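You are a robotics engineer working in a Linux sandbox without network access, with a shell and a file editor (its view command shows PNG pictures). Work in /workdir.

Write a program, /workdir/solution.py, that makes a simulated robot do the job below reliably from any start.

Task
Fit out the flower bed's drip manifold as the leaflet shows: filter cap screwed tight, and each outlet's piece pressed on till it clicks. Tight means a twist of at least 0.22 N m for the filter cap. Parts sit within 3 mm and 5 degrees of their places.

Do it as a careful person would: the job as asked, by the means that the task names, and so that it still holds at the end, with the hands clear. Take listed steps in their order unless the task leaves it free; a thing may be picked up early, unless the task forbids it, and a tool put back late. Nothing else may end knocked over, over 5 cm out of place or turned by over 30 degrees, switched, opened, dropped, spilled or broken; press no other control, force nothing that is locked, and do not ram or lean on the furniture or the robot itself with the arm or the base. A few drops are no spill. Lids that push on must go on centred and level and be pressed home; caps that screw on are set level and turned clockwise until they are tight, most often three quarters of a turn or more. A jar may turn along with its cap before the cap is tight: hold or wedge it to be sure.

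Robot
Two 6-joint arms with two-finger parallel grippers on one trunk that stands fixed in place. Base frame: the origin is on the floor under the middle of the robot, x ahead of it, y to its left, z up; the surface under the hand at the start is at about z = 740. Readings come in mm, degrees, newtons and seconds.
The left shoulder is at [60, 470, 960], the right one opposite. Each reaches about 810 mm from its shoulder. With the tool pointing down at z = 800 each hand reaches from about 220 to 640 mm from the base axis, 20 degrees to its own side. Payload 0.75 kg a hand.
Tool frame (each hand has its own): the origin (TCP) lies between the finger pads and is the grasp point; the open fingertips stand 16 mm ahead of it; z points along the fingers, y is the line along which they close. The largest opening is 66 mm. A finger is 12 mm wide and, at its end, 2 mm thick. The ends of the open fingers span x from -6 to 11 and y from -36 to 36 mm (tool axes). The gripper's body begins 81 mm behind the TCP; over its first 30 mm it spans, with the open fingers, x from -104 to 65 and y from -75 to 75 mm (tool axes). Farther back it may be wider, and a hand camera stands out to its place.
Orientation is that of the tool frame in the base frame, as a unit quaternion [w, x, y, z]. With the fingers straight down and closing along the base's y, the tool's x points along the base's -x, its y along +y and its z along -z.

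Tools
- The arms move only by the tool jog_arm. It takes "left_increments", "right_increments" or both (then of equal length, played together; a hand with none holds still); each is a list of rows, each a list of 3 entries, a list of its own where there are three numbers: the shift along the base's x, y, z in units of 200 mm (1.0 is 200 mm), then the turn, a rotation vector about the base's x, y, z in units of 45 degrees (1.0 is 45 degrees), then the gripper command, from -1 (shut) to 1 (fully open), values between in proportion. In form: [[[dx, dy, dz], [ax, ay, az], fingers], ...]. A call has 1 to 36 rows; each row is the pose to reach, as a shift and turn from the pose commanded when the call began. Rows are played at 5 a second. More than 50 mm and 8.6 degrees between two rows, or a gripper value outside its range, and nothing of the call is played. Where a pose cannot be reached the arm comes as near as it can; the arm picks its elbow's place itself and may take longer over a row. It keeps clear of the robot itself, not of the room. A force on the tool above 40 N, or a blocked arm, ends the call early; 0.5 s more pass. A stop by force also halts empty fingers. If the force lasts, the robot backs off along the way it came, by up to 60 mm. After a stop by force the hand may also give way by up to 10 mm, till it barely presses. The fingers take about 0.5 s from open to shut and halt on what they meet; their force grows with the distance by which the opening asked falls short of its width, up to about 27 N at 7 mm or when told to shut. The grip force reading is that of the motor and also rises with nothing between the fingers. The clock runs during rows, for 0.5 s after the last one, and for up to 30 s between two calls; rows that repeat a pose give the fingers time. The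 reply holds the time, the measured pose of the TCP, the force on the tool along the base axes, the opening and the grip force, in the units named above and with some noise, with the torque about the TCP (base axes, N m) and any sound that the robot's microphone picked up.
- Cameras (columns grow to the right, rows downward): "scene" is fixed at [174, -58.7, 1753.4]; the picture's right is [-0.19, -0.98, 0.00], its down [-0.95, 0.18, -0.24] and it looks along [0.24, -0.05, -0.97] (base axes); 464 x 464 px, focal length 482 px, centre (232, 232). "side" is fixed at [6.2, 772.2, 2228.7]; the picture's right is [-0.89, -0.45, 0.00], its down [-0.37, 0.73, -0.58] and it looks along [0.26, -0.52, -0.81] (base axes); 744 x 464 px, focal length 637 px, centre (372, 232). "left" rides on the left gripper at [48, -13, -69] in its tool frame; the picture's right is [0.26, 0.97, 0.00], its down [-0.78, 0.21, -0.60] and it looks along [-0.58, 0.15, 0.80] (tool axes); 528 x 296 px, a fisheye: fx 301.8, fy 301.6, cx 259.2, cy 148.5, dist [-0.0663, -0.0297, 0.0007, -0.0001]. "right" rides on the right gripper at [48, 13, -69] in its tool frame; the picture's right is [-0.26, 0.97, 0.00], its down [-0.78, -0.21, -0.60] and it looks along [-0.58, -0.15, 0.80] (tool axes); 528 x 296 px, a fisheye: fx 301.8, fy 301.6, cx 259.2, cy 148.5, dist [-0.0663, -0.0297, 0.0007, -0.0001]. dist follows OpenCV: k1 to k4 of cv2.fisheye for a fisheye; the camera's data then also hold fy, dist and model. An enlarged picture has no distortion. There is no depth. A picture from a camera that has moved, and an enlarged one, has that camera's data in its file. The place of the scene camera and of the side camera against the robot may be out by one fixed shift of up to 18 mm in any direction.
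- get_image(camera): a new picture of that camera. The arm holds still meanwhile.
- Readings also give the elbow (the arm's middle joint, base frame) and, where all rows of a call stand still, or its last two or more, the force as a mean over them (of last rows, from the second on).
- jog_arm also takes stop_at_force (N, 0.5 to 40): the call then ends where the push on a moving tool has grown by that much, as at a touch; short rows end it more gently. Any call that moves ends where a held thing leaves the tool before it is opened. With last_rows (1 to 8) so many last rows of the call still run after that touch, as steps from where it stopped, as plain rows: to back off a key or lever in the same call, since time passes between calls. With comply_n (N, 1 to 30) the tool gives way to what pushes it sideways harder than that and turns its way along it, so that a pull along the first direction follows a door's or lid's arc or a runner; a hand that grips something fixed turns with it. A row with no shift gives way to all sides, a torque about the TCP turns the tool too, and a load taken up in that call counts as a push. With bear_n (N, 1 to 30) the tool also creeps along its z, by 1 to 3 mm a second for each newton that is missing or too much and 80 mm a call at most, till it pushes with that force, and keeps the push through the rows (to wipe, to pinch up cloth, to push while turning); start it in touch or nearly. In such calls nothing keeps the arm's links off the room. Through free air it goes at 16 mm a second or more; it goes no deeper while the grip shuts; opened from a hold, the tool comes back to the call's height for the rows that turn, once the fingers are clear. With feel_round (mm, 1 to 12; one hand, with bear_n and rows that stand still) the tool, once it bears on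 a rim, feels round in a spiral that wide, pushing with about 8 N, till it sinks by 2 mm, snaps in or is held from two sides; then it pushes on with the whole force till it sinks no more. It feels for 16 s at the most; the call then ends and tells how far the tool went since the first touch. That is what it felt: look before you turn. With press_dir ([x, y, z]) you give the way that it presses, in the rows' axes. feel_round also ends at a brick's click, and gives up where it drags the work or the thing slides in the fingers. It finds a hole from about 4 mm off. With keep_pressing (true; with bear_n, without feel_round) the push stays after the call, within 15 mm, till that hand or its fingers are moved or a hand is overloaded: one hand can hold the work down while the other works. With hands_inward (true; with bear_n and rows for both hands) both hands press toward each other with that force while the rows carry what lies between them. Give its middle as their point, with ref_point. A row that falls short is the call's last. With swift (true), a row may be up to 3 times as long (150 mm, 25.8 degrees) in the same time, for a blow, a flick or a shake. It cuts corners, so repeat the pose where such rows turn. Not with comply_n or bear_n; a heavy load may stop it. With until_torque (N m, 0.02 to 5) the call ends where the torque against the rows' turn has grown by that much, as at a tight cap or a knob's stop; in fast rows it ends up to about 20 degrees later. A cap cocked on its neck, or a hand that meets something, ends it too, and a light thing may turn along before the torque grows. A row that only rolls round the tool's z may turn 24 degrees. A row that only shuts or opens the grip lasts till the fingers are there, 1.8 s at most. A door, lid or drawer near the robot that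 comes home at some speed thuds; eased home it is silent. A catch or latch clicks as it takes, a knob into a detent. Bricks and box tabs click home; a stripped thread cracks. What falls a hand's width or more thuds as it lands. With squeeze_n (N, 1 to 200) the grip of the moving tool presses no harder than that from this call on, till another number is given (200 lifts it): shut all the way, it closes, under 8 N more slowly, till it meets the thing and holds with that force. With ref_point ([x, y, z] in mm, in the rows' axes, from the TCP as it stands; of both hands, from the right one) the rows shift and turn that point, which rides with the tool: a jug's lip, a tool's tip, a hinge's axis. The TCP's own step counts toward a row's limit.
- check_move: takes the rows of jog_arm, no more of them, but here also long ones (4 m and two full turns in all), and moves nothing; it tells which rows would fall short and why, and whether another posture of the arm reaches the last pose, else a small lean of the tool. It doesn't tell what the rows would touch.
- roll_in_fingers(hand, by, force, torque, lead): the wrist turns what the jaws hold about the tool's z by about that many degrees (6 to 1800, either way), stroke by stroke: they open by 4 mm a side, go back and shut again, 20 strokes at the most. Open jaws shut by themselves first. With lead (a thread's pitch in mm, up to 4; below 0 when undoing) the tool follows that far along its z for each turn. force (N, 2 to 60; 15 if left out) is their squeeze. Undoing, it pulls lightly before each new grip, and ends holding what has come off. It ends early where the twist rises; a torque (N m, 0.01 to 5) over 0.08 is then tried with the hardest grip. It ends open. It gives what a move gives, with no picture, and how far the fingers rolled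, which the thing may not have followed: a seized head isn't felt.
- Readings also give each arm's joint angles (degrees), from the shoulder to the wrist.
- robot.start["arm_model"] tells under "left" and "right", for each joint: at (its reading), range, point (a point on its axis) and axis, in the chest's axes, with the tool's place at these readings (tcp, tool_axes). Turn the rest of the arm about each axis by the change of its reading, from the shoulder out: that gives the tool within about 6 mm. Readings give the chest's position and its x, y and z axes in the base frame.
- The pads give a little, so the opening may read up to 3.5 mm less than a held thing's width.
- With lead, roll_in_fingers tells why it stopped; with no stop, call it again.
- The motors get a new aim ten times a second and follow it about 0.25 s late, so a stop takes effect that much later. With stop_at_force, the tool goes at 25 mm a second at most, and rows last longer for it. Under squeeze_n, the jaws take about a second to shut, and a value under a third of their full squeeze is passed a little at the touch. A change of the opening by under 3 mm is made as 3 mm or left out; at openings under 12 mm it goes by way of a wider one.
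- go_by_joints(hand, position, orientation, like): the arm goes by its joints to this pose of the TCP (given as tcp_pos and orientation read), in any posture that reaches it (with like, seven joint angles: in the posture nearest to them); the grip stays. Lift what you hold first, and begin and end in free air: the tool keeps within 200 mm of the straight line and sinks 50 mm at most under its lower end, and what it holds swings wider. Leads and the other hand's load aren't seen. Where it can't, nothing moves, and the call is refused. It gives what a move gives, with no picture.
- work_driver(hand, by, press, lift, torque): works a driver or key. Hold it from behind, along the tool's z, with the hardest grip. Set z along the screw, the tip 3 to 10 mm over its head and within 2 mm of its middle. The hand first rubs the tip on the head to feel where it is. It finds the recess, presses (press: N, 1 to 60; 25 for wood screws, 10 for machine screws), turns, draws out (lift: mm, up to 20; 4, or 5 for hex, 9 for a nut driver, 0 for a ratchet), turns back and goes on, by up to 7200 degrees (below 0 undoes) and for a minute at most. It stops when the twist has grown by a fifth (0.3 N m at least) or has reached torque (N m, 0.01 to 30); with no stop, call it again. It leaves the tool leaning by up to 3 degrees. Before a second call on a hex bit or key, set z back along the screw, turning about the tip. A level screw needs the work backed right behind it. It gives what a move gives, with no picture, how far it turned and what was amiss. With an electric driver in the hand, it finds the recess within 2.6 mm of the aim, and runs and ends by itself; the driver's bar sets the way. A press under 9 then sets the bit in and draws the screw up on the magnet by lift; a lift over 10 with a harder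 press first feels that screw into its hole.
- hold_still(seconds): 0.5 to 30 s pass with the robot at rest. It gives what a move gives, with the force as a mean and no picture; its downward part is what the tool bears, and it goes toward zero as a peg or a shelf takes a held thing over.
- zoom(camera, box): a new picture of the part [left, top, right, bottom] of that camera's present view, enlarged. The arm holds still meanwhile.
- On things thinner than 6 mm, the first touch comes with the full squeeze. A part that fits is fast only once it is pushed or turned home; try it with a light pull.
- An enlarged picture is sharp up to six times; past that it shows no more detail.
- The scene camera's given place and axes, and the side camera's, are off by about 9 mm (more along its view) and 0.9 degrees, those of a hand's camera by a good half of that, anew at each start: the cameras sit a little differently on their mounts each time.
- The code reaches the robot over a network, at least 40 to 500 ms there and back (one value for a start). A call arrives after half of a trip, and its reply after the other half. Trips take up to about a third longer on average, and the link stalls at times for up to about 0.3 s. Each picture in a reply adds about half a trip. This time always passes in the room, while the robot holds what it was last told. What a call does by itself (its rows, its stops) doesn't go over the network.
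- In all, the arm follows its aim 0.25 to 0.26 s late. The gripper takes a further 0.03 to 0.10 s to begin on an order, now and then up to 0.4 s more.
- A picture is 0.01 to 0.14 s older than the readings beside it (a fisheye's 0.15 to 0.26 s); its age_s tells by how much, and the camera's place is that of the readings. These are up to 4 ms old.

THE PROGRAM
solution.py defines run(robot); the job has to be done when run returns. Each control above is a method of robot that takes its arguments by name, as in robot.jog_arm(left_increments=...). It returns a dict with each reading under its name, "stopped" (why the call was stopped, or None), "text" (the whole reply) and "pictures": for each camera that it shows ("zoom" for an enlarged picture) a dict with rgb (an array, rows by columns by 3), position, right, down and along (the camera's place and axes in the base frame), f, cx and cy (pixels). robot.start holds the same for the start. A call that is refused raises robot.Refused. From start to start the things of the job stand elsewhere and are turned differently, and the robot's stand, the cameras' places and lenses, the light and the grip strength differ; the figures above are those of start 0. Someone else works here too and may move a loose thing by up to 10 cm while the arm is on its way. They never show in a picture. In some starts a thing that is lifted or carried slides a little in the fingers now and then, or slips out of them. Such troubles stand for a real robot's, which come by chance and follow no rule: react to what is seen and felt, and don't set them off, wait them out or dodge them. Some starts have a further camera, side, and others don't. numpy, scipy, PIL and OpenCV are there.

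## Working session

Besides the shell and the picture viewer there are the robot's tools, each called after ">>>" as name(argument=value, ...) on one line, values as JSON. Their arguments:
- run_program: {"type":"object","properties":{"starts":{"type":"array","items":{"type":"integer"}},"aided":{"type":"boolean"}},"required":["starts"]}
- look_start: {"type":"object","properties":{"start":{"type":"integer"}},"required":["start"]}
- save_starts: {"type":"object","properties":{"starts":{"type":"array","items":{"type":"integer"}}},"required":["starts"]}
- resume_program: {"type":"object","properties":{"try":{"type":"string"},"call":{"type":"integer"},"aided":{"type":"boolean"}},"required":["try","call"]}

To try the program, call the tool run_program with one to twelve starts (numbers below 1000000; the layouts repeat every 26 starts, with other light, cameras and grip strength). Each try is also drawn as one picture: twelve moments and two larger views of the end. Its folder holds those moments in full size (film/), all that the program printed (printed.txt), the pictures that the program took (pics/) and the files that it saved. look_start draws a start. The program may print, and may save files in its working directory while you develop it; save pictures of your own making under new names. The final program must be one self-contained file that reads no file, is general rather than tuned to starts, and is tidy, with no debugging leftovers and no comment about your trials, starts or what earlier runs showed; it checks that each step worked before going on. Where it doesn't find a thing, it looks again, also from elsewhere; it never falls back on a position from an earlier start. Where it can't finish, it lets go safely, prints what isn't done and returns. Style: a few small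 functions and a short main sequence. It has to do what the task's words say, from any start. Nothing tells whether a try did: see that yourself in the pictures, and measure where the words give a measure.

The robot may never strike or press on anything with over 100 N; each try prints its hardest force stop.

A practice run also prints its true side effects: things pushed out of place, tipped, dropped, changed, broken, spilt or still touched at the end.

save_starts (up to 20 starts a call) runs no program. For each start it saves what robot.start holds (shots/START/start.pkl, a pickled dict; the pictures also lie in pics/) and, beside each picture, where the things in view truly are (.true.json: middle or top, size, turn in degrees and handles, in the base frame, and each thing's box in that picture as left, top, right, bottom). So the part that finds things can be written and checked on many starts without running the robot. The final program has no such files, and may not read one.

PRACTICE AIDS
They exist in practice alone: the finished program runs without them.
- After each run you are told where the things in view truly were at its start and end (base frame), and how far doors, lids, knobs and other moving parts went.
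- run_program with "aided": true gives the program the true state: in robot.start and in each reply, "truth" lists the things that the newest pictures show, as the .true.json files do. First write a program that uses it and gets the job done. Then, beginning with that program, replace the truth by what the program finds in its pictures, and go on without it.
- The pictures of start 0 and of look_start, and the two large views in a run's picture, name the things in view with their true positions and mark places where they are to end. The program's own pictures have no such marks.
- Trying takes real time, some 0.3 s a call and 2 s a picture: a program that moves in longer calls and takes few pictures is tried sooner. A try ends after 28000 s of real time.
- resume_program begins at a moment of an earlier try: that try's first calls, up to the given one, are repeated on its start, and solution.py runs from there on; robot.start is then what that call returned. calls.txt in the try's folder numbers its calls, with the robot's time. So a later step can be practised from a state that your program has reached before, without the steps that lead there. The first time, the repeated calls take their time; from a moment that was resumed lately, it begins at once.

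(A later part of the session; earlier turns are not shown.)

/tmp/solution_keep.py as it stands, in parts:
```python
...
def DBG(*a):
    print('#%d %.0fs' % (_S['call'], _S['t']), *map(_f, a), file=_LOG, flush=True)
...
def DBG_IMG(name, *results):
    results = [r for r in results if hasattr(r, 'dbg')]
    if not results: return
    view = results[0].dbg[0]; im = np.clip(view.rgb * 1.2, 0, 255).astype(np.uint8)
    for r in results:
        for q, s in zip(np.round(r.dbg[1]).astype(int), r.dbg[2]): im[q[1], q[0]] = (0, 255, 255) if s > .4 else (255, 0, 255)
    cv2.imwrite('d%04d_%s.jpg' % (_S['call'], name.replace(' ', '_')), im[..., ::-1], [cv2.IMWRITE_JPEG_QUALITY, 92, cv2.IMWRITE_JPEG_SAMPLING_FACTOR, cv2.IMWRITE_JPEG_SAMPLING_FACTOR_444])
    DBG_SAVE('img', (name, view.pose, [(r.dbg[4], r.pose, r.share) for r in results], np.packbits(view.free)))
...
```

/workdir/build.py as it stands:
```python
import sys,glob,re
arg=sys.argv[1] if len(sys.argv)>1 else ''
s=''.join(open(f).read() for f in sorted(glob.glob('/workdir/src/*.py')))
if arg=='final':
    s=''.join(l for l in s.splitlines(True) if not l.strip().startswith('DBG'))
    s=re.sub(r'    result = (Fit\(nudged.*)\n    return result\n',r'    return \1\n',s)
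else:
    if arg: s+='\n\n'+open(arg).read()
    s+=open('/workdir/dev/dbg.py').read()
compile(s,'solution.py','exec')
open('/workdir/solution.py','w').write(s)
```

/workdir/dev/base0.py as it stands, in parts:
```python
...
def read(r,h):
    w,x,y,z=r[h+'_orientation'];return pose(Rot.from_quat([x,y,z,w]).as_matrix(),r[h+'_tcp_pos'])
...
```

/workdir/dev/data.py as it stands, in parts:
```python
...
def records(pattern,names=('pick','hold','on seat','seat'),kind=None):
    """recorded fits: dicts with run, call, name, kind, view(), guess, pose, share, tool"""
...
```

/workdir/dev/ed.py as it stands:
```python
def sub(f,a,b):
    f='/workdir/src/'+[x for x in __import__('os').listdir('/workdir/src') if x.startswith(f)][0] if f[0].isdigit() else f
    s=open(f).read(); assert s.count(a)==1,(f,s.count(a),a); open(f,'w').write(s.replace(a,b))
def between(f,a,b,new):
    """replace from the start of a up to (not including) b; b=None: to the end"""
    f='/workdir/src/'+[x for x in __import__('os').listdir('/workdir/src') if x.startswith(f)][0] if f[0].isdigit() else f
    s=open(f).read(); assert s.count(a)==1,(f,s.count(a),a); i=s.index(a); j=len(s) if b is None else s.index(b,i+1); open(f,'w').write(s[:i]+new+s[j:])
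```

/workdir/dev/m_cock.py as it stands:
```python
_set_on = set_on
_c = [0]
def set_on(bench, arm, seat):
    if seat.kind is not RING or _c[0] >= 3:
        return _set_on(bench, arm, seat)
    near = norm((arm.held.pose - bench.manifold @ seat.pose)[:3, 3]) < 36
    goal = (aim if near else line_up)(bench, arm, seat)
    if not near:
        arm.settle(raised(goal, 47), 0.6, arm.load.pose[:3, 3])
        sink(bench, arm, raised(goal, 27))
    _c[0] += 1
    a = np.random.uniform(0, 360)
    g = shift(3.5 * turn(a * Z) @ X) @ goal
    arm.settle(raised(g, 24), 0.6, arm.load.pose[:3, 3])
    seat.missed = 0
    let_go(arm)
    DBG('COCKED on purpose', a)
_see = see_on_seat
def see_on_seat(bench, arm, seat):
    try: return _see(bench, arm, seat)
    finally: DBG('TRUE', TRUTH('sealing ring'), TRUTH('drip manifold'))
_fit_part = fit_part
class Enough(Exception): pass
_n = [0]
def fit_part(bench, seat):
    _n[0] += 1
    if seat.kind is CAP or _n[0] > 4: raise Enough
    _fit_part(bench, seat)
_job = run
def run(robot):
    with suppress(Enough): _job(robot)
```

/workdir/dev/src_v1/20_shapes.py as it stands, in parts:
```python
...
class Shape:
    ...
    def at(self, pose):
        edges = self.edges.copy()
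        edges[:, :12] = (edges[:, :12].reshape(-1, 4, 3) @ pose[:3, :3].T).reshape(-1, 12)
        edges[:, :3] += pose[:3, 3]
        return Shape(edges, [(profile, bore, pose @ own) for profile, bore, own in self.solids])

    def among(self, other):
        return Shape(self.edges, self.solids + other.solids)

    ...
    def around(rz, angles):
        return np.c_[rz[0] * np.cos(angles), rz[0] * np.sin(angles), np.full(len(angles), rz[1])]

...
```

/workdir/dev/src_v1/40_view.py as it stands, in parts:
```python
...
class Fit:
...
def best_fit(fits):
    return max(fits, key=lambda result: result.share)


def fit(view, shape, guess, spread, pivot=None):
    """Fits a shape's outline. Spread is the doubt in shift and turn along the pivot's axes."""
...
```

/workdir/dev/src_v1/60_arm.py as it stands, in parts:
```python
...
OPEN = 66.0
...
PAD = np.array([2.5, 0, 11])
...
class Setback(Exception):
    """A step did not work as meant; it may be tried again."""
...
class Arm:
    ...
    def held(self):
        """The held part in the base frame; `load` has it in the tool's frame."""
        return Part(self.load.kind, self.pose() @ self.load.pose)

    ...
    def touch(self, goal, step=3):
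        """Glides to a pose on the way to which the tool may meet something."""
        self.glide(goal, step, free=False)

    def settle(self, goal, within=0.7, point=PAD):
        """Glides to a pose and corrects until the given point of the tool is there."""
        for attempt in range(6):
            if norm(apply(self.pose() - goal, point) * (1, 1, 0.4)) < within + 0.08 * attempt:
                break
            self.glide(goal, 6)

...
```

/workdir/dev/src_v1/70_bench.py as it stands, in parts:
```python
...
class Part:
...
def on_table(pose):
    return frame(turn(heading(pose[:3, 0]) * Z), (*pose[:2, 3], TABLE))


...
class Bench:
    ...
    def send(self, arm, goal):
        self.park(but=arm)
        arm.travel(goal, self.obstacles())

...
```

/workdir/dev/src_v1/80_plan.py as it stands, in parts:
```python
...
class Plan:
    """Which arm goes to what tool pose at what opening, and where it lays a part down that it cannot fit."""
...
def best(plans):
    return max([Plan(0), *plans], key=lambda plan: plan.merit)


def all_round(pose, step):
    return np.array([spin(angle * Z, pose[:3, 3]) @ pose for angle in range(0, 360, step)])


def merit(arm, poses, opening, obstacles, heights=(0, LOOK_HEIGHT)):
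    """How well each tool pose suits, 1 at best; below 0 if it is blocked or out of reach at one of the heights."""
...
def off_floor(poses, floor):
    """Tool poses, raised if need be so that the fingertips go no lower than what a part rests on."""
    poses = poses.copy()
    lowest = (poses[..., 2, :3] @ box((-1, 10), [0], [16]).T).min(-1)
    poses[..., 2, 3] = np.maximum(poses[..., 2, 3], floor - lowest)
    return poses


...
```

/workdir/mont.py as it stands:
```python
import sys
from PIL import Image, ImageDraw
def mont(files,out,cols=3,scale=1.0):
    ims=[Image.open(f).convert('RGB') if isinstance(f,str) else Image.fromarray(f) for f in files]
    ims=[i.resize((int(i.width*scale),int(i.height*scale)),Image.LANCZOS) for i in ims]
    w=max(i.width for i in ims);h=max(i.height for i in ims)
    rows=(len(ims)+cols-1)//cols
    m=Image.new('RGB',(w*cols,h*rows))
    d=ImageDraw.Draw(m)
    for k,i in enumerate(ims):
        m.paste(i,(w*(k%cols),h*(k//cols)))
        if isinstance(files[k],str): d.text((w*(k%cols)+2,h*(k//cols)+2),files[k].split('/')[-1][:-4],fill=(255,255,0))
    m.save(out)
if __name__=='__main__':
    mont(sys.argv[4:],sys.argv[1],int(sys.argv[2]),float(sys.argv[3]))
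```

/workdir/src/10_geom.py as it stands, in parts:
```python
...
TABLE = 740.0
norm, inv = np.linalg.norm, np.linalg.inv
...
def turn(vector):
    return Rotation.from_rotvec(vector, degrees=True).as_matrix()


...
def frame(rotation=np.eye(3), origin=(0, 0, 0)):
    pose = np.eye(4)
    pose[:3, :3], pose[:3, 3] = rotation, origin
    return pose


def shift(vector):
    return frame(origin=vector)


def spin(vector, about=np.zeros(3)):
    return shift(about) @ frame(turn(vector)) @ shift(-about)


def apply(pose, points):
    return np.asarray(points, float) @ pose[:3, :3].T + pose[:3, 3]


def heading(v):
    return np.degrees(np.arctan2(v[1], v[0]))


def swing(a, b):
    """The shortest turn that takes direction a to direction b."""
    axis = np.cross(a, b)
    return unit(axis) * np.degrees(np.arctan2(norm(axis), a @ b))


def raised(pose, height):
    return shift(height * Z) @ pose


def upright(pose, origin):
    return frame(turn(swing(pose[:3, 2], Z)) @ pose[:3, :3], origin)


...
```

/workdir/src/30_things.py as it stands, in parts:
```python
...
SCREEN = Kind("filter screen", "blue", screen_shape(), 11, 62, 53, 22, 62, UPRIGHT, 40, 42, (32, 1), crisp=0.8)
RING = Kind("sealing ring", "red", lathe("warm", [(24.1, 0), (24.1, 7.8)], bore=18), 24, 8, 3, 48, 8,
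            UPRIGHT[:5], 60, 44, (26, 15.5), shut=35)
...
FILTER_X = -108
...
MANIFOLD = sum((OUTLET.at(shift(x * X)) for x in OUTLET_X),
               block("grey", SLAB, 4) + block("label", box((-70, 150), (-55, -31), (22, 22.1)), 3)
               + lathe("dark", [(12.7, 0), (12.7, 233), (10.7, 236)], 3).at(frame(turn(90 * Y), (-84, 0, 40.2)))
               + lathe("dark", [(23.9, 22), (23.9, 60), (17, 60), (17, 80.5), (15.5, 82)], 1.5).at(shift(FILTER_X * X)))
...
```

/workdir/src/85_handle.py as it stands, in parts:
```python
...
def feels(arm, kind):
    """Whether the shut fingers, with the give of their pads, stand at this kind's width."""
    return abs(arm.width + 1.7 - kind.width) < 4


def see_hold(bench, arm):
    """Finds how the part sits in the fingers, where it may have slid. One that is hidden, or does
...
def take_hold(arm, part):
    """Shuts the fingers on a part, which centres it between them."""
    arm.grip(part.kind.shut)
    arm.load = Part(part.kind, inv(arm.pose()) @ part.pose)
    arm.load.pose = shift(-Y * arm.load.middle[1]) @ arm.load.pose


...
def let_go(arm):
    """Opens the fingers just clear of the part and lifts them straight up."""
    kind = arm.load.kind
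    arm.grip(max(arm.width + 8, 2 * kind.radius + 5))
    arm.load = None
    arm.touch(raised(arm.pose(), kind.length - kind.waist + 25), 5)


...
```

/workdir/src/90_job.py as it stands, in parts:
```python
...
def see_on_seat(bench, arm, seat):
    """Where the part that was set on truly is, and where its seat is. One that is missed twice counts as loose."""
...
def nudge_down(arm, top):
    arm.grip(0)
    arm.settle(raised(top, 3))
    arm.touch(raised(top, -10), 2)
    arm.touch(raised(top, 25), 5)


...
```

```bash
cd /workdir; for s in 6 25 10 11 17 8; do echo == $s; sed -n '/PLAN sealing/,$p' runs/034_start$s/log.txt | grep -v -E " mv | gap |s seat |recognise|furniture|poise" | cut -c1-150 | sed 's/sealing ring//'; done
```

```text
== 6
#123 330s PLAN  left 0.55 False
#125 336s pick  0.85 [-0.1  0.5  0.7  0.   0.   0. ]
#131 351s gripped 33.60 2.60 [ 1.68 -0.62  0.97] 28.00
#133 353s hold  0.77 179.60 [ 0.4 -0.4 -0.3 -1.1 -0.5  3.2] width 33.60 2.50
#137 363s hold  0.81 190.54 [-0.1 -0.1  0.4  1.9 -0.4  3.2] width 33.60 1.90
#140 370s lower  [ 1.19 -0.02  0.18] w 45.60
#144 378s COCKED on purpose 279.52
#147 380s on seat  0.71 107.94 [ 0.2 -0.6  0.1  0.4 -2.2  0. ]
#147 380s TRUE [([536.0, 28.0, 804.0], 0, 2.0)] [([453.0, 96.0, 781.0], 0, 141.0)]
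#147 380s real 318.19 cpu 45.18
== 25
#80 210s PLAN  left 0.57 False
#82 217s pick  0.83 [ 0.8 -0.5  1.6  0.   0.   0. ]
#87 231s gripped 35.50 2.30 [ 3.07 -0.73  1.7 ] 28.00
#89 234s hold  0.75 174.22 [-4.1 -0.5  0.5 -1.5  0.6  1.3] width 35.50 1.90
#93 243s hold  0.77 177.63 [-0.1 -0.1  0.4  0.5 -0.3  3.1] width 35.30 2.20
#95 249s lower  [ 0.69 -0.35 -0.39] w 45.50
#100 258s COCKED on purpose 76.76
#103 262s on seat  0.57 91.93 [ -0.5   1.   13.8  24.5 -29.1 -87.6]
#103 262s TRUE [([540.0, 58.0, 818.0], 35, 110.0)] [([542.0, -54.0, 781.0], 0, -89.0)]
#103 262s level_ring left 0.47 tilt 62.25 roll -2.58 slant 28.00
#109 281s hold  0.66 99.44 [-2.3  0.1  0.5  0.3 -1.6 -0.1] width 45.50 27.10
#112 288s hold  0.79 152.42 [-0.  -0.   0.1 -0.   0.1 -0.1] width 45.50 27.30
#117 301s COCKED on purpose 258.82
#120 305s on seat  0.78 126.84 [ 1.1  1.1  0.9 -1.7  0.7 -0. ]
#120 305s TRUE [([540.0, 53.0, 804.0], 0, 105.0)] [([542.0, -54.0, 781.0], 0, -89.0)]
#120 305s real 262.77 cpu 33.32
== 10
#83 220s PLAN  left 0.54 False
#85 227s pick  0.86 [-0.2  0.8  1.2  0.   0.   0. ]
#90 240s gripped 35.40 1.90 [ 1.34 -0.33  0.76] 28.00
#92 242s hold  0.31 83.90 [ 7.8  0.6  9.1 -5.4  5.1 -0.3] width 34.50 0.10
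#92 242s SETBACK the  is not seen in the fingers
#114 271s PLAN  left 0.57 False
#116 288s pick  0.88 [-0.3  1.1  1.   0.   0.   0. ]
#121 301s gripped 35.20 2.40 [ 1.7  -0.67  1.18] 28.00
#123 303s hold  0.84 196.34 [-1.1  0.1  1.5 -0.2 -1.1  2.2] width 35.20 1.80
#127 310s hold  0.85 195.82 [-0.   0.1 -0.   1.3 -0.3  1.6] width 35.20 1.40
#131 319s lower  [ 0.51 -0.3   0.88] w 46.80
#137 330s COCKED on purpose 270.22
#140 334s on seat  0.71 115.42 [  0.7   0.5  14.6  23.6  36.3 129. ]
#140 334s TRUE [([560.0, 86.0, 818.0], 34, -36.0)] [([462.0, 49.0, 781.0], 0, -158.0)]
#140 334s level_ring left 0.23 tilt 14.38 roll 13.54 slant 36.00
#148 354s hold  0.84 109.22 [ 0.  -0.   0.3 -0.1  0.1  0.1] width 46.80 33.10
#151 360s hold  0.77 129.06 [-0.1  0.2  0.2  0.2 -0.5 -0.1] width 46.80 33.00
#155 370s COCKED on purpose 351.05
#158 374s on seat  0.84 148.94 [  -0.4    0.8   13.4   23.1  -18.9 -130.7]
#158 374s TRUE [([564.0, 89.0, 817.0], 24, -40.0)] [([462.0, 49.0, 781.0], 0, -158.0)]
#158 374s level_ring left 0.42 tilt 20.35 roll -0.90 slant 44.00
#163 388s hold  0.81 105.97 [-1.2 -0.   0.4 -0.1  0.3  0.1] width 45.70 33.30
#166 393s hold  0.76 116.94 [-0.1  0.   0.2  0.1 -0.2 -0.1] width 45.70 32.40
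#171 402s COCKED on purpose 187.60
#174 409s on seat  0.52 85.59 [ 1.9  1.  13.5 26.3 -7.6 -1.3]
#174 409s TRUE [([558.0, 89.0, 818.0], 38, -45.0)] [([462.0, 49.0, 781.0], 0, -159.0)]
#174 409s level_ring left 0.56 tilt 55.39 roll -0.20 slant 28.00
#180 430s hold  0.07 7.54 [ 2.4 -0.5  0.3 -1.  -3.3  0.2] width 40.50 16.80
#180 430s SETBACK the  is not seen in the fingers
#181 433s TEXT left ['stopped in row 9 (left hand): the force on the tool passed its limit at 40 N (the readings are from after the stop); the command
#184 436s regain left False
#185 437s TEXT left ['stopped in row 4 (left hand): the force on the tool passed its limit at 40 N (the readings are from after the stop); the command
#185 437s SETBACK the left arm stopped in row 4 (left hand): the force on the tool passed its limit at 40 N (the readings are from after the stop); th
#186 438s regain left False
#211 482s on seat  0.67 132.28 [ 2.1 -0.2 14.  16.4  1.  43.8]
#211 482s TRUE [([543.0, 108.0, 818.0], 35, -38.0)] [([449.0, 60.0, 781.0], 0, -154.0)]
#211 482s level_ring left 0.52 tilt 30.99 roll 0.37 slant 15.00
#216 494s hold  0.40 60.94 [-0.1  0.7  0.4 -0.2 -4.3  0.4] width 44.90 33.40
#219 499s hold  0.34 69.02 [-0.3  0.1 -0.  -0.2 -3.3 -0.1] width 45.10 33.00
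#222 506s lower  [-0.9  -0.25 -1.13] w 45.10
#223 506s hold  0.41 62.20 [-0.3  0.   0.1  0.2 -3.  -0.3] width 45.10 33.30
#223 506s rim -6.38 2.89
#229 515s on seat  0.72 139.11 [-0.   0.5 12.1 14.8 21.2 89.4]
#229 515s TRUE [([546.0, 107.0, 816.0], 22, -38.0)] [([450.0, 60.0, 781.0], 0, -154.0)]
#229 515s level_ring left 0.48 tilt 37.73 roll -7.61 slant 15.00
#236 536s hold  0.72 128.12 [ 0.5  0.1  0.8 -1.  -1.4 -0.4] width 46.60 32.70
#239 541s hold  0.92 213.20 [-0.  -0.  -0.1 -1.6  0.6 -0.5] width 46.60 33.10
#242 548s lower  [1.16 0.77 2.71] w 46.60
#243 550s lower  [ 0.33 -0.41  1.67] w 46.60
#244 550s hold  0.85 150.93 [-0.  -0.   0.2  0.8 -0.7  0.2] width 46.60 33.20
#244 550s rim -4.02 0.90
#250 562s on seat  0.70 131.88 [ 1.2  0.8 -1.4 -0.2 -0.2 -0. ]
#250 562s TRUE [([546.0, 107.0, 804.0], 0, -34.0)] [([450.0, 60.0, 781.0], 0, -154.0)]
#250 562s real 493.58 cpu 66.00
== 11
#85 246s PLAN  left 0.74 False
#88 257s pick  0.92 [ 0.  -1.1  0.3  0.   0.   0. ]
#93 272s gripped 35.00 1.90 [ 0.19 -1.6   0.93] 0.00
#95 274s hold  0.81 188.32 [ 0.1 -0.2 -1.1 -0.7 -0.9  2.3] width 35.00 1.20
#99 285s hold  0.83 192.28 [ 0.  -0.1 -0.1  0.2  0.3  2.3] width 35.00 2.10
#105 300s lower  [0.16 0.33 0.14] w 45.50
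#110 310s COCKED on purpose 149.67
#114 321s on seat  0.78 145.16 [ 0.4 -0.3 12.6 18.9 -2.4 -0.4]
#114 321s TRUE [([489.0, 108.0, 817.0], 20, -10.0)] [([490.0, 0.0, 781.0], 0, -90.0)]
#114 321s level_ring left 0.74 tilt 19.05 roll -0.66 slant 0.00
#119 340s hold  0.67 106.25 [-0.5  0.  -0.9  0.5 -1.6  0.1] width 46.80 31.10
#122 345s hold  0.89 213.25 [-0.1 -0.   0.  -0.2 -0.2  0. ] width 46.80 30.90
#127 358s COCKED on purpose 353.55
#130 365s on seat  0.74 143.00 [  0.6   1.4  13.5   8.3  50.1 171.7]
#130 365s TRUE [([494.0, 107.0, 818.0], 34, -10.0)] [([490.0, 0.0, 781.0], 0, -90.0)]
#130 365s level_ring left 0.47 tilt 3.81 roll 2.15 slant 36.00
#135 384s hold  0.77 92.99 [-0.   0.  -0.7 -0.  -0.2  0.1] width 46.50 31.20
#138 390s hold  0.77 125.93 [-0.1  0.   0.1  0.1 -0.2  0. ] width 46.50 31.00
#144 404s COCKED on purpose 107.02
#148 414s on seat  0.75 135.33 [ -1.1  -0.9  13.5  30.3 -15.3 -85.9]
#148 414s TRUE [([489.0, 110.0, 818.0], 32, -6.0)] [([490.0, -1.0, 781.0], 0, -90.0)]
#148 414s level_ring left 0.65 tilt 30.76 roll -1.23 slant 0.00
#154 437s hold  0.81 130.41 [-0.5  0.  -1.   0.8  0.5  0. ] width 46.80 31.50
#157 442s hold  0.91 192.56 [ 0.  -0.  -0.  -0.2  0.1  0.1] width 46.80 30.50
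#162 454s lower  [ 0.35 -0.24  4.16] w 46.80
#163 457s lower  [-0.52  0.55 -0.35] w 46.80
#164 457s hold  0.71 113.05 [ 0.  -0.  -0.1 -0.2 -0.2  0.1] width 46.80 30.70
#164 457s rim -5.49 0.10
#171 475s on seat  0.83 162.69 [ 0.9 -0.2 -0.6  1.   0.3  0. ]
#171 475s TRUE [([490.0, 106.0, 804.0], 0, -10.0)] [([490.0, -1.0, 781.0], 0, -90.0)]
#171 475s real 391.73 cpu 37.16
== 17
#120 308s PLAN  left 0.49 False
#124 326s pick  0.79 [-0.7  0.8  0.4  0.   0.   0. ]
#129 339s gripped 35.50 1.30 [ 1.01 -0.07  0.93] 36.00
#131 341s hold  0.85 194.02 [ 0.5 -0.1  0.3 -0.1 -1.1  1.8] width 35.50 1.40
#136 353s hold  0.80 182.67 [ 0.   0.   0.   1.3 -0.1  1.1] width 35.50 2.30
#143 368s lower  [1.53 0.41 2.04] w 46.70
#144 370s lower  [-1.55 -1.2   0.03] w 46.70
#148 377s COCKED on purpose 322.49
#151 380s on seat  0.89 153.17 [ -0.5  -0.4  13.2  23.2   2.9 -85.9]
#151 380s TRUE [([539.0, -15.0, 817.0], 22, -143.0)] [([518.0, 92.0, 781.0], 0, 100.0)]
#151 380s level_ring right 0.20 tilt 25.87 roll 8.53 slant 44.00
#161 418s hold  0.89 104.66 [-0.2 -0.1 -1.1 -0.3  0.2  0.3] width 46.40 32.40
#164 422s hold  0.74 101.64 [ 0.   0.1 -0.   0.   0.1 -0. ] width 46.40 33.30
#171 437s COCKED on purpose 209.11
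#174 444s on seat  0.64 93.99 [  -0.6    1.9   15.1   13.5  -49.3 -171. ]
#174 444s TRUE [([534.0, -16.0, 818.0], 35, -141.0)] [([518.0, 92.0, 781.0], 0, 100.0)]
#174 444s level_ring right 0.35 tilt 61.22 roll 2.44 slant 28.00
#179 462s hold  0.67 77.40 [-1.2 -0.2 -0.6  3.  -2.2 -1.6] width 45.40 32.80
#182 467s hold  0.75 128.93 [-0.3  0.1  0.3  0.3 -0.2 -0.2] width 45.40 32.70
#187 478s COCKED on purpose 130.74
#190 481s on seat  0.56 81.43 [  0.4   1.   14.2   9.2  39.  131.7]
#190 481s TRUE [([535.0, -13.0, 818.0], 33, -139.0)] [([518.0, 92.0, 781.0], 0, 100.0)]
#190 481s level_ring left 0.39 tilt 67.43 roll -3.24 slant 36.00
#199 514s hold  0.71 80.29 [-1.5  0.1 -0.1  0.9 -2.1 -0.6] width 46.60 33.20
#202 519s hold  0.80 124.90 [-0.3 -0.   0.3 -0.1 -0.3  0.1] width 46.60 33.00
#206 528s lower  [ 0.33 -0.24  1.52] w 46.60
#207 528s hold  0.84 115.67 [ 0.1 -0.  -0.1 -0.   0.1  0. ] width 46.60 32.50
#207 528s rim -3.42 0.10
#213 538s on seat  0.70 98.61 [ 0.2  0.6  0.1  1.7 -1.8  0. ]
#213 538s TRUE [([537.0, -14.0, 804.0], 0, -143.0)] [([518.0, 91.0, 781.0], 0, 100.0)]
#213 538s real 453.58 cpu 52.72
== 8
#99 249s PLAN  left 0.60 True
#103 267s pick  0.91 [-4.6 -1.9  1.1  0.   0.   0. ]
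#110 283s gripped 34.40 2.60 [ 1.8  -1.32  0.89] 0.00
#112 285s hold  0.80 184.34 [-0.7 -0.2 -1.1 -2.  -0.5 -0.4] width 34.40 2.30
#115 295s hold  0.83 189.31 [-0.1 -0.1  0.  -0.2  0.2  0.1] width 34.40 2.70
#119 304s PLAN  right 0.67 False
#124 324s pick  0.65 [ 0.3  0.1 -1.6 -0.  -0.   0. ]
#129 338s gripped 33.40 2.80 [1.08 2.31 0.68] 12.00
#131 340s hold  0.75 175.41 [-0.3  0.3 -0.4 -0.1 -3.9 -1.5] width 33.40 2.40
#135 349s hold  0.75 172.69 [ 0.1  0.1 -0.2 -1.1 -0.3 -1.4] width 33.40 2.70
#137 354s lower  [-0.35 -0.18 -0.22] w 45.40
#141 362s COCKED on purpose 233.01
#144 367s on seat  0.81 163.83 [-0.2 -1.7 -0.6 -0.6 -0.1  0. ]
#144 367s TRUE [([443.0, -213.0, 804.0], 0, -13.0)] [([363.0, -140.0, 781.0], 0, 137.0)]
#144 367s real 286.52 cpu 32.50
```

```bash
cd /workdir; cat > dev/t_cock.py <<'E'
exec(open('/workdir/dev/data.py').read())
np.set_printoptions(precision=1,suppress=True,linewidth=200)
sh=MANIFOLD+SCREEN.shape.at(shift((FILTER_X,0,40)))
shape=RING.shape.among(sh.at(inv(shift((FILTER_X,0,60)))))
last=None
for r in records(sys.argv[1],('seat','on seat')):
    if r['name']=='seat': last=r['pose'];continue
    if r['kind'] is not RING: continue
    place=frame(on_table(last)[:3,:3],apply(last,(FILTER_X,0,60)));v=r['view']()
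    t=[t for t in r['truth'] if t['name']=='sealing ring'][0]
    res=[]
    for tilt in (20,33):
        fits=[]
        for pose in all_round(raised(place,13.5)@spin(tilt*X),45):
            s=RING.shape.among(sh.at(inv(pose)@place@inv(shift((FILTER_X,0,60)))))
            fits.append(fit(v,s,pose,(1.2,1.2,2,7,7,0)))
        res+=fits
    res.sort(key=lambda f:-f.share)
    d=lambda f:'%.2f/%d tilt %2.0f az %4.0f z %.1f'%(f.share,f.count,norm(swing(f.pose[:3,2],Z)),heading(f.pose[:3,2]),f.pose[2,3]-place[2,3])
    other=[f for f in res if norm(swing(f.pose[:3,2],res[0].pose[:3,2]))>12][0]
    print(r['run'],r['call'],'true',t['tilt'],'| was',d(Fit(r['pose'],r['share'])),'| now',d(res[0]),'| other',d(other))
E
python3 dev/t_cock.py '034*'; python3 mont.py v/a.png 3 0.9 runs/034_start10/d0174_on* runs/034_start10/d0180_hold* runs/034_start10/d0211_on* runs/034_start10/d0216_hold* runs/034_start10/d0219_hold* runs/034_start10/d0223_hold*
```

```text
034_start10 140 true 34 | was 0.71/0 tilt 34 az -124 z 14.6 | now 0.82/135 tilt 34 az -124 z 14.6 | other 0.26/39 tilt 34 az  104 z 12.1
034_start10 158 true 24 | was 0.84/0 tilt 24 az    6 z 13.4 | now 0.85/163 tilt 24 az    6 z 13.4 | other 0.29/54 tilt 16 az  116 z 13.1
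034_start10 174 true 38 | was 0.52/0 tilt 27 az   95 z 13.5 | now 0.72/110 tilt 31 az   97 z 14.0 | other 0.70/105 tilt 37 az -179 z 15.8
034_start10 211 true 35 | was 0.67/0 tilt 16 az  142 z 14.0 | now 0.76/153 tilt 34 az -179 z 14.8 | other 0.72/134 tilt 23 az  117 z 16.2
034_start10 229 true 22 | was 0.72/0 tilt 23 az -143 z 12.1 | now 0.83/151 tilt 23 az -144 z 12.1 | other 0.70/139 tilt 32 az  149 z 11.1
034_start10 250 true 0 | was 0.70/0 tilt  0 az  -11 z -1.4 | now 0.39/84 tilt 11 az  -34 z 9.9 | other 0.37/81 tilt 16 az   57 z 9.3
034_start11 114 true 20 | was 0.78/0 tilt 19 az  173 z 12.6 | now 0.84/172 tilt 20 az  173 z 12.5 | other 0.51/111 tilt 42 az   -0 z 12.7
034_start11 130 true 34 | was 0.74/0 tilt 33 az  -10 z 13.5 | now 0.89/177 tilt 34 az  -10 z 13.6 | other 0.62/142 tilt 18 az   85 z 15.3
034_start11 148 true 32 | was 0.75/0 tilt 31 az  109 z 13.5 | now 0.84/167 tilt 31 az  110 z 13.6 | other 0.35/75 tilt 24 az  139 z 15.5
034_start11 171 true 0 | was 0.83/0 tilt  1 az -165 z -0.6 | now 0.44/99 tilt 15 az -128 z 9.7 | other 0.42/84 tilt 37 az   51 z 12.0
034_start17 151 true 22 | was 0.89/0 tilt 21 az  -26 z 13.2 | now 0.89/166 tilt 21 az  -26 z 13.2 | other 0.23/45 tilt 17 az   82 z 14.4
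034_start17 174 true 35 | was 0.64/0 tilt 33 az -153 z 15.1 | now 0.79/117 tilt 35 az -161 z 16.2 | other 0.67/88 tilt 32 az -126 z 15.2
034_start17 190 true 33 | was 0.56/0 tilt 32 az  155 z 14.2 | now 0.73/106 tilt 32 az  155 z 14.3 | other 0.49/81 tilt 55 az -107 z 12.3
034_start17 213 true 0 | was 0.70/0 tilt  3 az  -37 z 0.1 | now 0.31/44 tilt 25 az -176 z 11.2 | other 0.27/44 tilt 16 az -112 z 9.4
034_start25 103 true 35 | was 0.57/0 tilt 34 az   86 z 13.8 | now 0.78/119 tilt 35 az   85 z 13.8 | other 0.38/59 tilt 24 az -169 z 11.2
034_start25 120 true 0 | was 0.78/0 tilt  2 az  -21 z 0.9 | now 0.39/68 tilt  8 az  -69 z 9.6 | other 0.32/57 tilt 21 az   90 z 11.0
034_start6 147 true 0 | was 0.71/0 tilt  2 az  -29 z 0.1 | now 0.31/57 tilt 22 az -145 z 10.6 | other 0.30/45 tilt 22 az  104 z 11.5
034_start8 144 true 0 | was 0.81/0 tilt  1 az -120 z -0.6 | now 0.47/108 tilt 19 az  139 z 11.2 | other 0.45/83 tilt 26 az -111 z 12.4
```

View /workdir/v/a.png

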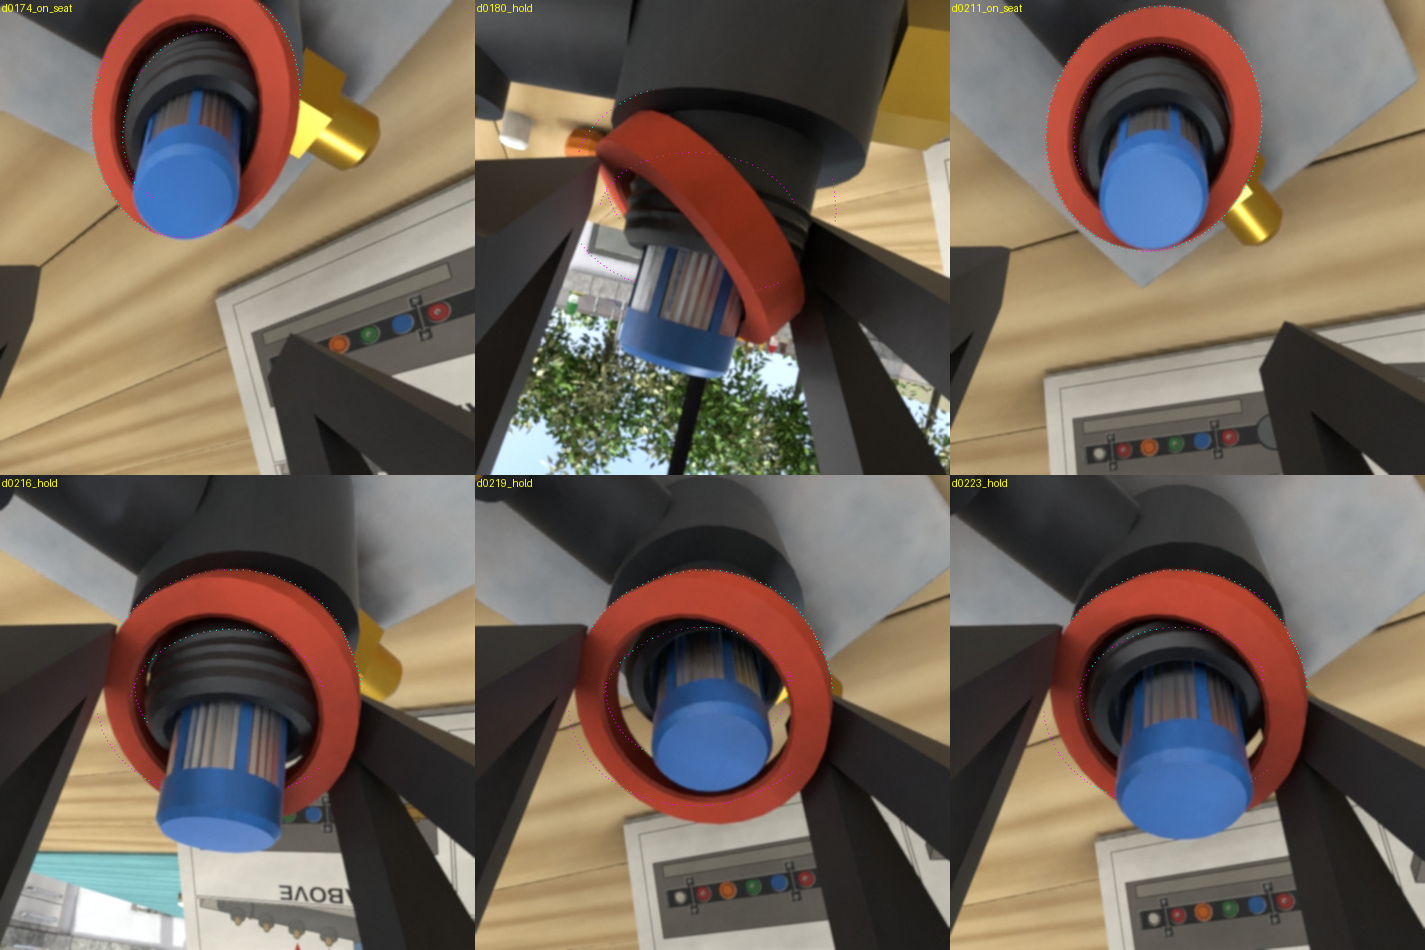

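```bash
cd /workdir && cat > /tmp/e.py <<'E'
exec(open('/workdir/dev/ed.py').read())
between('90','''    shape = kind.shape.among(bench.shape(but=seat).at(inv(seat.pose)))''','''    DBG_IMG("on seat"''','''    around = bench.shape(but=seat).at(place @ inv(seat.pose))

    def fits(poses, spread):
        return [fit(view, kind.shape.among(around.at(inv(pose))), pose, spread) for pose in poses]

    level = [raised(place, height) for height in np.arange(0, kind.stages[-1] + 6, 5)]
    seen = best_fit(fits(level, (0.8, 0.8, 2, 1.5, 1.5, 0)))
    if kind is RING and (seen.share < 0.6 or seen.pose[2, 3] > place[2, 3] + 2.5):
        cocked = np.vstack([all_round(raised(place, 13.5) @ spin(tilt * X), 40) for tilt in (21, 34)])
        seen = best_fit([seen, *fits(cocked, (1.2, 1.2, 2, 7, 7, 0))])
''')
between('90','def level_ring(','def nudge_down(','''def ring_grasp(bench, seat, cocked):
    """The best way to grip the cocked ring so that the hand can then turn it level."""
    level, obstacles = upright(cocked, apply(bench.manifold @ seat.pose, 28 * Z)), bench.obstacles(but=seat)
    plans = []
    for arm, slant in product(bench.arms, (-15, *RING.slants)):
        tools = all_round(frame(turn((180 - slant) * Y), RING.waist * Z), 5) @ shift(-PAD)
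        poses = cocked @ tools
        scores = np.min([merit(arm, stage, 50, obstacles, (-12, 20))
                         for stage in (poses @ shift(-35 * Z), poses, level @ tools)], 0)
        scores *= (1 - abs(slant) / 120) * (1 - 1.5 * abs(poses[:, 2, 1])).clip(0.1)
        plans.append(Plan(scores.max(), arm, off_floor(poses[scores.argmax()], TABLE + RING.seat + 2)))
    if best(plans).merit <= 0:
        raise Setback("no arm can take hold of the cocked sealing ring")
    return best(plans).arm, best(plans).pose


def level_ring(bench, seat, cocked):
    """Grips the cocked ring, once two views agree on which way it leans, and lifts it level over the neck."""
    for _ in range(4):
        arm, goal = ring_grasp(bench, seat, cocked)
        arm.opening = OPEN
        bench.send(arm, goal @ shift(-35 * Z))
        supposed, (cocked, place) = cocked, see_on_seat(bench, arm, seat)
        DBG("level_ring", arm.side, "differ", norm(swing(supposed[:3, 2], cocked[:3, 2])), "tilt", norm(swing(goal[:3, 2], -Z)), "roll", 57 * goal[2, 1], "slant", norm(swing(goal[:3, 2], -cocked[:3, 2])))
        if norm(swing(supposed[:3, 2], cocked[:3, 2])) < 9:
            arm.touch(goal, 5)
            arm.settle(goal, 1)
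            take_hold(arm, Part(RING, cocked))
            if feels(arm, RING):
                see_hold(bench, arm)
                arm.touch(upright(arm.held.pose, apply(place, 28 * Z)) @ inv(arm.load.pose), 8)
                return arm
            let_go(arm)
    raise Setback("the fingers get no good hold on the cocked sealing ring")


''')
E
python3 /tmp/e.py && grep -n "stages\[-1\] + 6" src/90_job.py && python3 build.py dev/m_cock.py
```

```text
17:    level = [raised(place, height) for height in np.arange(0, kind.stages[-1] + 6, 5)]
```

>>> run_program(starts=[36,32,27,45,30,41], aided=true)

```text
start 36: the program ran to its end; ended at 391 s after 154 calls; force stops 0; side effects: none; picture: runs/035_start36/film.png
truly, at the start (base frame, mm): drip manifold middle [462.0, 49.0, 781.0], turned -158.0 degrees; filter screen middle [548.0, 359.0, 771.0], turned -28.0 degrees; sealing ring middle [616.0, 324.0, 744.0], turned 10.0 degrees; filter cap middle [465.0, 284.0, 762.0], turned -176.0 degrees; dripper middle [520.0, -299.0, 751.0], turned -18.0 degrees; sprayer middle [612.0, -159.0, 750.0], turned -30.0 degrees; dripper middle [398.0, -134.0, 751.0], turned -135.0 degrees; bubbler middle [548.0, -110.0, 752.0], turned 27.0 degrees; dripper middle [373.0, -326.0, 751.0], turned -110.0 degrees; stopper middle [498.0, -129.0, 749.0], turned 138.0 degrees
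truly, at the end (base frame, mm): drip manifold middle [462.0, 49.0, 781.0], turned -158.0 degrees; filter screen middle [563.0, 89.0, 811.0], turned -151.0 degrees; sealing ring middle [563.0, 89.0, 804.0], turned -103.0 degrees; filter cap middle [465.0, 284.0, 762.0], turned -176.0 degrees; dripper middle [520.0, -299.0, 751.0], turned -18.0 degrees; sprayer middle [612.0, -159.0, 750.0], turned -30.0 degrees; dripper middle [398.0, -134.0, 751.0], turned -135.0 degrees; bubbler middle [548.0, -110.0, 752.0], turned 27.0 degrees; dripper middle [373.0, -326.0, 751.0], turned -110.0 degrees; stopper middle [498.0, -129.0, 749.0], turned 138.0 degrees; manifold leaflet middle [779.0, 219.0, 873.0], turned -92.0 degrees
Setback: the sealing ring is not where it was

start 32: the program ran to its end; ended at 549 s after 217 calls; force stops 4, the hardest at 40 N; side effects: none; picture: runs/035_start32/film.png
truly, at the start (base frame, mm): drip manifold middle [498.0, 13.0, 781.0], turned 141.0 degrees; filter screen middle [387.0, 260.0, 771.0], turned 118.0 degrees; sealing ring middle [593.0, 218.0, 744.0], turned -44.0 degrees; filter cap middle [484.0, 264.0, 762.0], turned 52.0 degrees; dripper middle [507.0, -272.0, 751.0], turned 17.0 degrees; sprayer middle [586.0, -360.0, 750.0], turned -139.0 degrees; dripper middle [527.0, -353.0, 751.0], turned 176.0 degrees; bubbler middle [323.0, -355.0, 752.0], turned -36.0 degrees; dripper middle [575.0, -178.0, 751.0], turned 163.0 degrees; stopper middle [634.0, -189.0, 749.0], turned -164.0 degrees; manifold leaflet middle [815.0, 148.0, 873.0], turned -85.0 degrees
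truly, at the end (base frame, mm): drip manifold middle [498.0, 12.0, 781.0], turned 140.0 degrees; filter screen middle [581.0, -57.0, 811.0], turned 26.0 degrees; sealing ring middle [582.0, -56.0, 804.0], turned -114.0 degrees; filter cap middle [484.0, 264.0, 762.0], turned 52.0 degrees; dripper middle [507.0, -272.0, 751.0], turned 17.0 degrees; sprayer middle [586.0, -360.0, 750.0], turned -139.0 degrees; dripper middle [527.0, -353.0, 751.0], turned 176.0 degrees; bubbler middle [323.0, -355.0, 752.0], turned -36.0 degrees; dripper middle [575.0, -178.0, 751.0], turned 163.0 degrees; stopper middle [634.0, -189.0, 749.0], turned -164.0 degrees; manifold leaflet middle [815.0, 148.0, 873.0], turned -85.0 degrees
Setback: the right arm stopped in row 18 (right hand): the force on the tool passed its limit at 40 N (the readings are from after the stop); the commanded pose is now the measured one
Setback: the right arm stopped in row 15 (right hand): the force on the tool passed its limit at 40 N (the readings are from after the stop); the commanded pose is now the measured one
Setback: the right arm stopped in row 4 (right hand): the force on the tool passed its limit at 40 N (the readings are from after the stop); the commanded pose is now the measured one
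Setback: the right arm stopped in row 4 (right hand): the force on the tool passed its limit at 40 N (the readings are from after the stop); the commanded pose is now the measured one

start 27: the program ran to its end; ended at 443 s after 198 calls; force stops 0; side effects: none; picture: runs/035_start27/film.png
truly, at the start (base frame, mm): drip manifold middle [519.0, 42.0, 781.0], turned -62.0 degrees; filter screen middle [560.0, 257.0, 771.0], turned -57.0 degrees; sealing ring middle [463.0, 260.0, 744.0], turned -85.0 degrees; filter cap middle [464.0, 350.0, 762.0], turned 119.0 degrees; dripper middle [449.0, -383.0, 751.0], turned 114.0 degrees; sprayer middle [344.0, -264.0, 750.0], turned 168.0 degrees; dripper middle [490.0, -233.0, 751.0], turned 79.0 degrees; bubbler middle [334.0, -13.0, 752.0], turned -22.0 degrees; dripper middle [404.0, -241.0, 751.0], turned -20.0 degrees; stopper middle [625.0, -211.0, 749.0], turned 79.0 degrees
truly, at the end (base frame, mm): drip manifold middle [520.0, 42.0, 781.0], turned -63.0 degrees; filter screen middle [470.0, 138.0, 811.0], turned -18.0 degrees; sealing ring middle [469.0, 139.0, 804.0], turned -113.0 degrees; filter cap middle [464.0, 350.0, 762.0], turned 119.0 degrees; dripper middle [449.0, -383.0, 751.0], turned 114.0 degrees; sprayer middle [344.0, -264.0, 750.0], turned 168.0 degrees; dripper middle [490.0, -233.0, 751.0], turned 79.0 degrees; bubbler middle [334.0, -13.0, 752.0], turned -22.0 degrees; dripper middle [404.0, -241.0, 751.0], turned -20.0 degrees; stopper middle [625.0, -211.0, 749.0], turned 79.0 degrees; manifold leaflet middle [790.0, 157.0, 873.0], turned -99.0 degrees
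Setback: the fingers get no good hold on the cocked sealing ring

start 45: the program ran to its end; ended at 430 s after 186 calls; force stops 0; side effects: none; picture: runs/035_start45/film.png
truly, at the start (base frame, mm): drip manifold middle [487.0, -14.0, 781.0], turned -1.0 degrees; filter screen middle [305.0, 107.0, 771.0], turned 111.0 degrees; sealing ring middle [628.0, 394.0, 744.0], turned -64.0 degrees; filter cap middle [594.0, 288.0, 762.0], turned 104.0 degrees; dripper middle [563.0, -162.0, 751.0], turned 28.0 degrees; sprayer middle [434.0, -265.0, 750.0], turned 178.0 degrees; dripper middle [431.0, -341.0, 751.0], turned -97.0 degrees; bubbler middle [495.0, -144.0, 752.0], turned 66.0 degrees; dripper middle [527.0, -253.0, 751.0], turned -90.0 degrees; stopper middle [629.0, -120.0, 749.0], turned 69.0 degrees
truly, at the end (base frame, mm): drip manifold middle [487.0, -14.0, 781.0], turned -1.0 degrees; filter screen middle [379.0, -14.0, 811.0], turned 3.0 degrees; sealing ring middle [378.0, -13.0, 804.0], turned -60.0 degrees; filter cap middle [594.0, 288.0, 762.0], turned 104.0 degrees; dripper middle [563.0, -162.0, 751.0], turned 28.0 degrees; sprayer middle [434.0, -265.0, 750.0], turned 178.0 degrees; dripper middle [431.0, -341.0, 751.0], turned -97.0 degrees; bubbler middle [495.0, -144.0, 752.0], turned 66.0 degrees; dripper middle [527.0, -253.0, 751.0], turned -90.0 degrees; stopper middle [629.0, -120.0, 749.0], turned 69.0 degrees; manifold leaflet middle [818.0, 67.0, 873.0], turned -100.0 degrees

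start 30: the program ran to its end; ended at 499 s after 197 calls; force stops 0; side effects: none; picture: runs/035_start30/film.png
truly, at the start (base frame, mm): drip manifold middle [523.0, 21.0, 781.0], turned -85.0 degrees; filter screen middle [371.0, 85.0, 771.0], turned 63.0 degrees; sealing ring middle [372.0, 394.0, 744.0], turned 119.0 degrees; filter cap middle [587.0, 351.0, 762.0], turned -43.0 degrees; dripper middle [405.0, -312.0, 751.0], turned 133.0 degrees; sprayer middle [373.0, -150.0, 750.0], turned 61.0 degrees; dripper middle [419.0, -69.0, 751.0], turned 4.0 degrees; bubbler middle [596.0, -313.0, 752.0], turned 12.0 degrees; dripper middle [682.0, -217.0, 751.0], turned 169.0 degrees; stopper middle [645.0, -56.0, 749.0], turned -150.0 degrees
truly, at the end (base frame, mm): drip manifold middle [521.0, 22.0, 781.0], turned -85.0 degrees; filter screen middle [511.0, 129.0, 811.0], turned 158.0 degrees; sealing ring middle [511.0, 130.0, 804.0], turned -162.0 degrees; filter cap middle [587.0, 351.0, 762.0], turned -43.0 degrees; dripper middle [405.0, -312.0, 751.0], turned 133.0 degrees; sprayer middle [373.0, -150.0, 750.0], turned 61.0 degrees; dripper middle [419.0, -69.0, 751.0], turned 4.0 degrees; bubbler middle [596.0, -313.0, 752.0], turned 12.0 degrees; dripper middle [682.0, -217.0, 751.0], turned 169.0 degrees; stopper middle [540.0, -228.0, 749.0], turned -103.0 degrees; manifold leaflet middle [815.0, 44.0, 873.0], turned -90.0 degrees

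start 41: the program ran to its end; ended at 425 s after 175 calls; force stops 0; side effects: none; picture: runs/035_start41/film.png
truly, at the start (base frame, mm): drip manifold middle [466.0, -37.0, 781.0], turned 0.0 degrees; filter screen middle [623.0, 175.0, 771.0], turned -120.0 degrees; sealing ring middle [619.0, 371.0, 744.0], turned 131.0 degrees; filter cap middle [606.0, 102.0, 762.0], turned 101.0 degrees; dripper middle [465.0, -239.0, 751.0], turned 96.0 degrees; sprayer middle [623.0, -245.0, 750.0], turned -143.0 degrees; dripper middle [421.0, -400.0, 751.0], turned 66.0 degrees; bubbler middle [644.0, -325.0, 752.0], turned -27.0 degrees; dripper middle [584.0, -380.0, 751.0], turned -20.0 degrees; stopper middle [480.0, -433.0, 749.0], turned 159.0 degrees
truly, at the end (base frame, mm): drip manifold middle [466.0, -37.0, 781.0], turned 1.0 degrees; filter screen middle [359.0, -38.0, 811.0], turned -151.0 degrees; sealing ring middle [357.0, -38.0, 804.0], turned 30.0 degrees; filter cap middle [606.0, 102.0, 762.0], turned 101.0 degrees; dripper middle [465.0, -239.0, 751.0], turned 96.0 degrees; sprayer middle [623.0, -245.0, 750.0], turned -143.0 degrees; dripper middle [421.0, -400.0, 751.0], turned 66.0 degrees; bubbler middle [644.0, -325.0, 752.0], turned -27.0 degrees; dripper middle [584.0, -380.0, 751.0], turned -20.0 degrees; stopper middle [480.0, -433.0, 749.0], turned 159.0 degrees
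```

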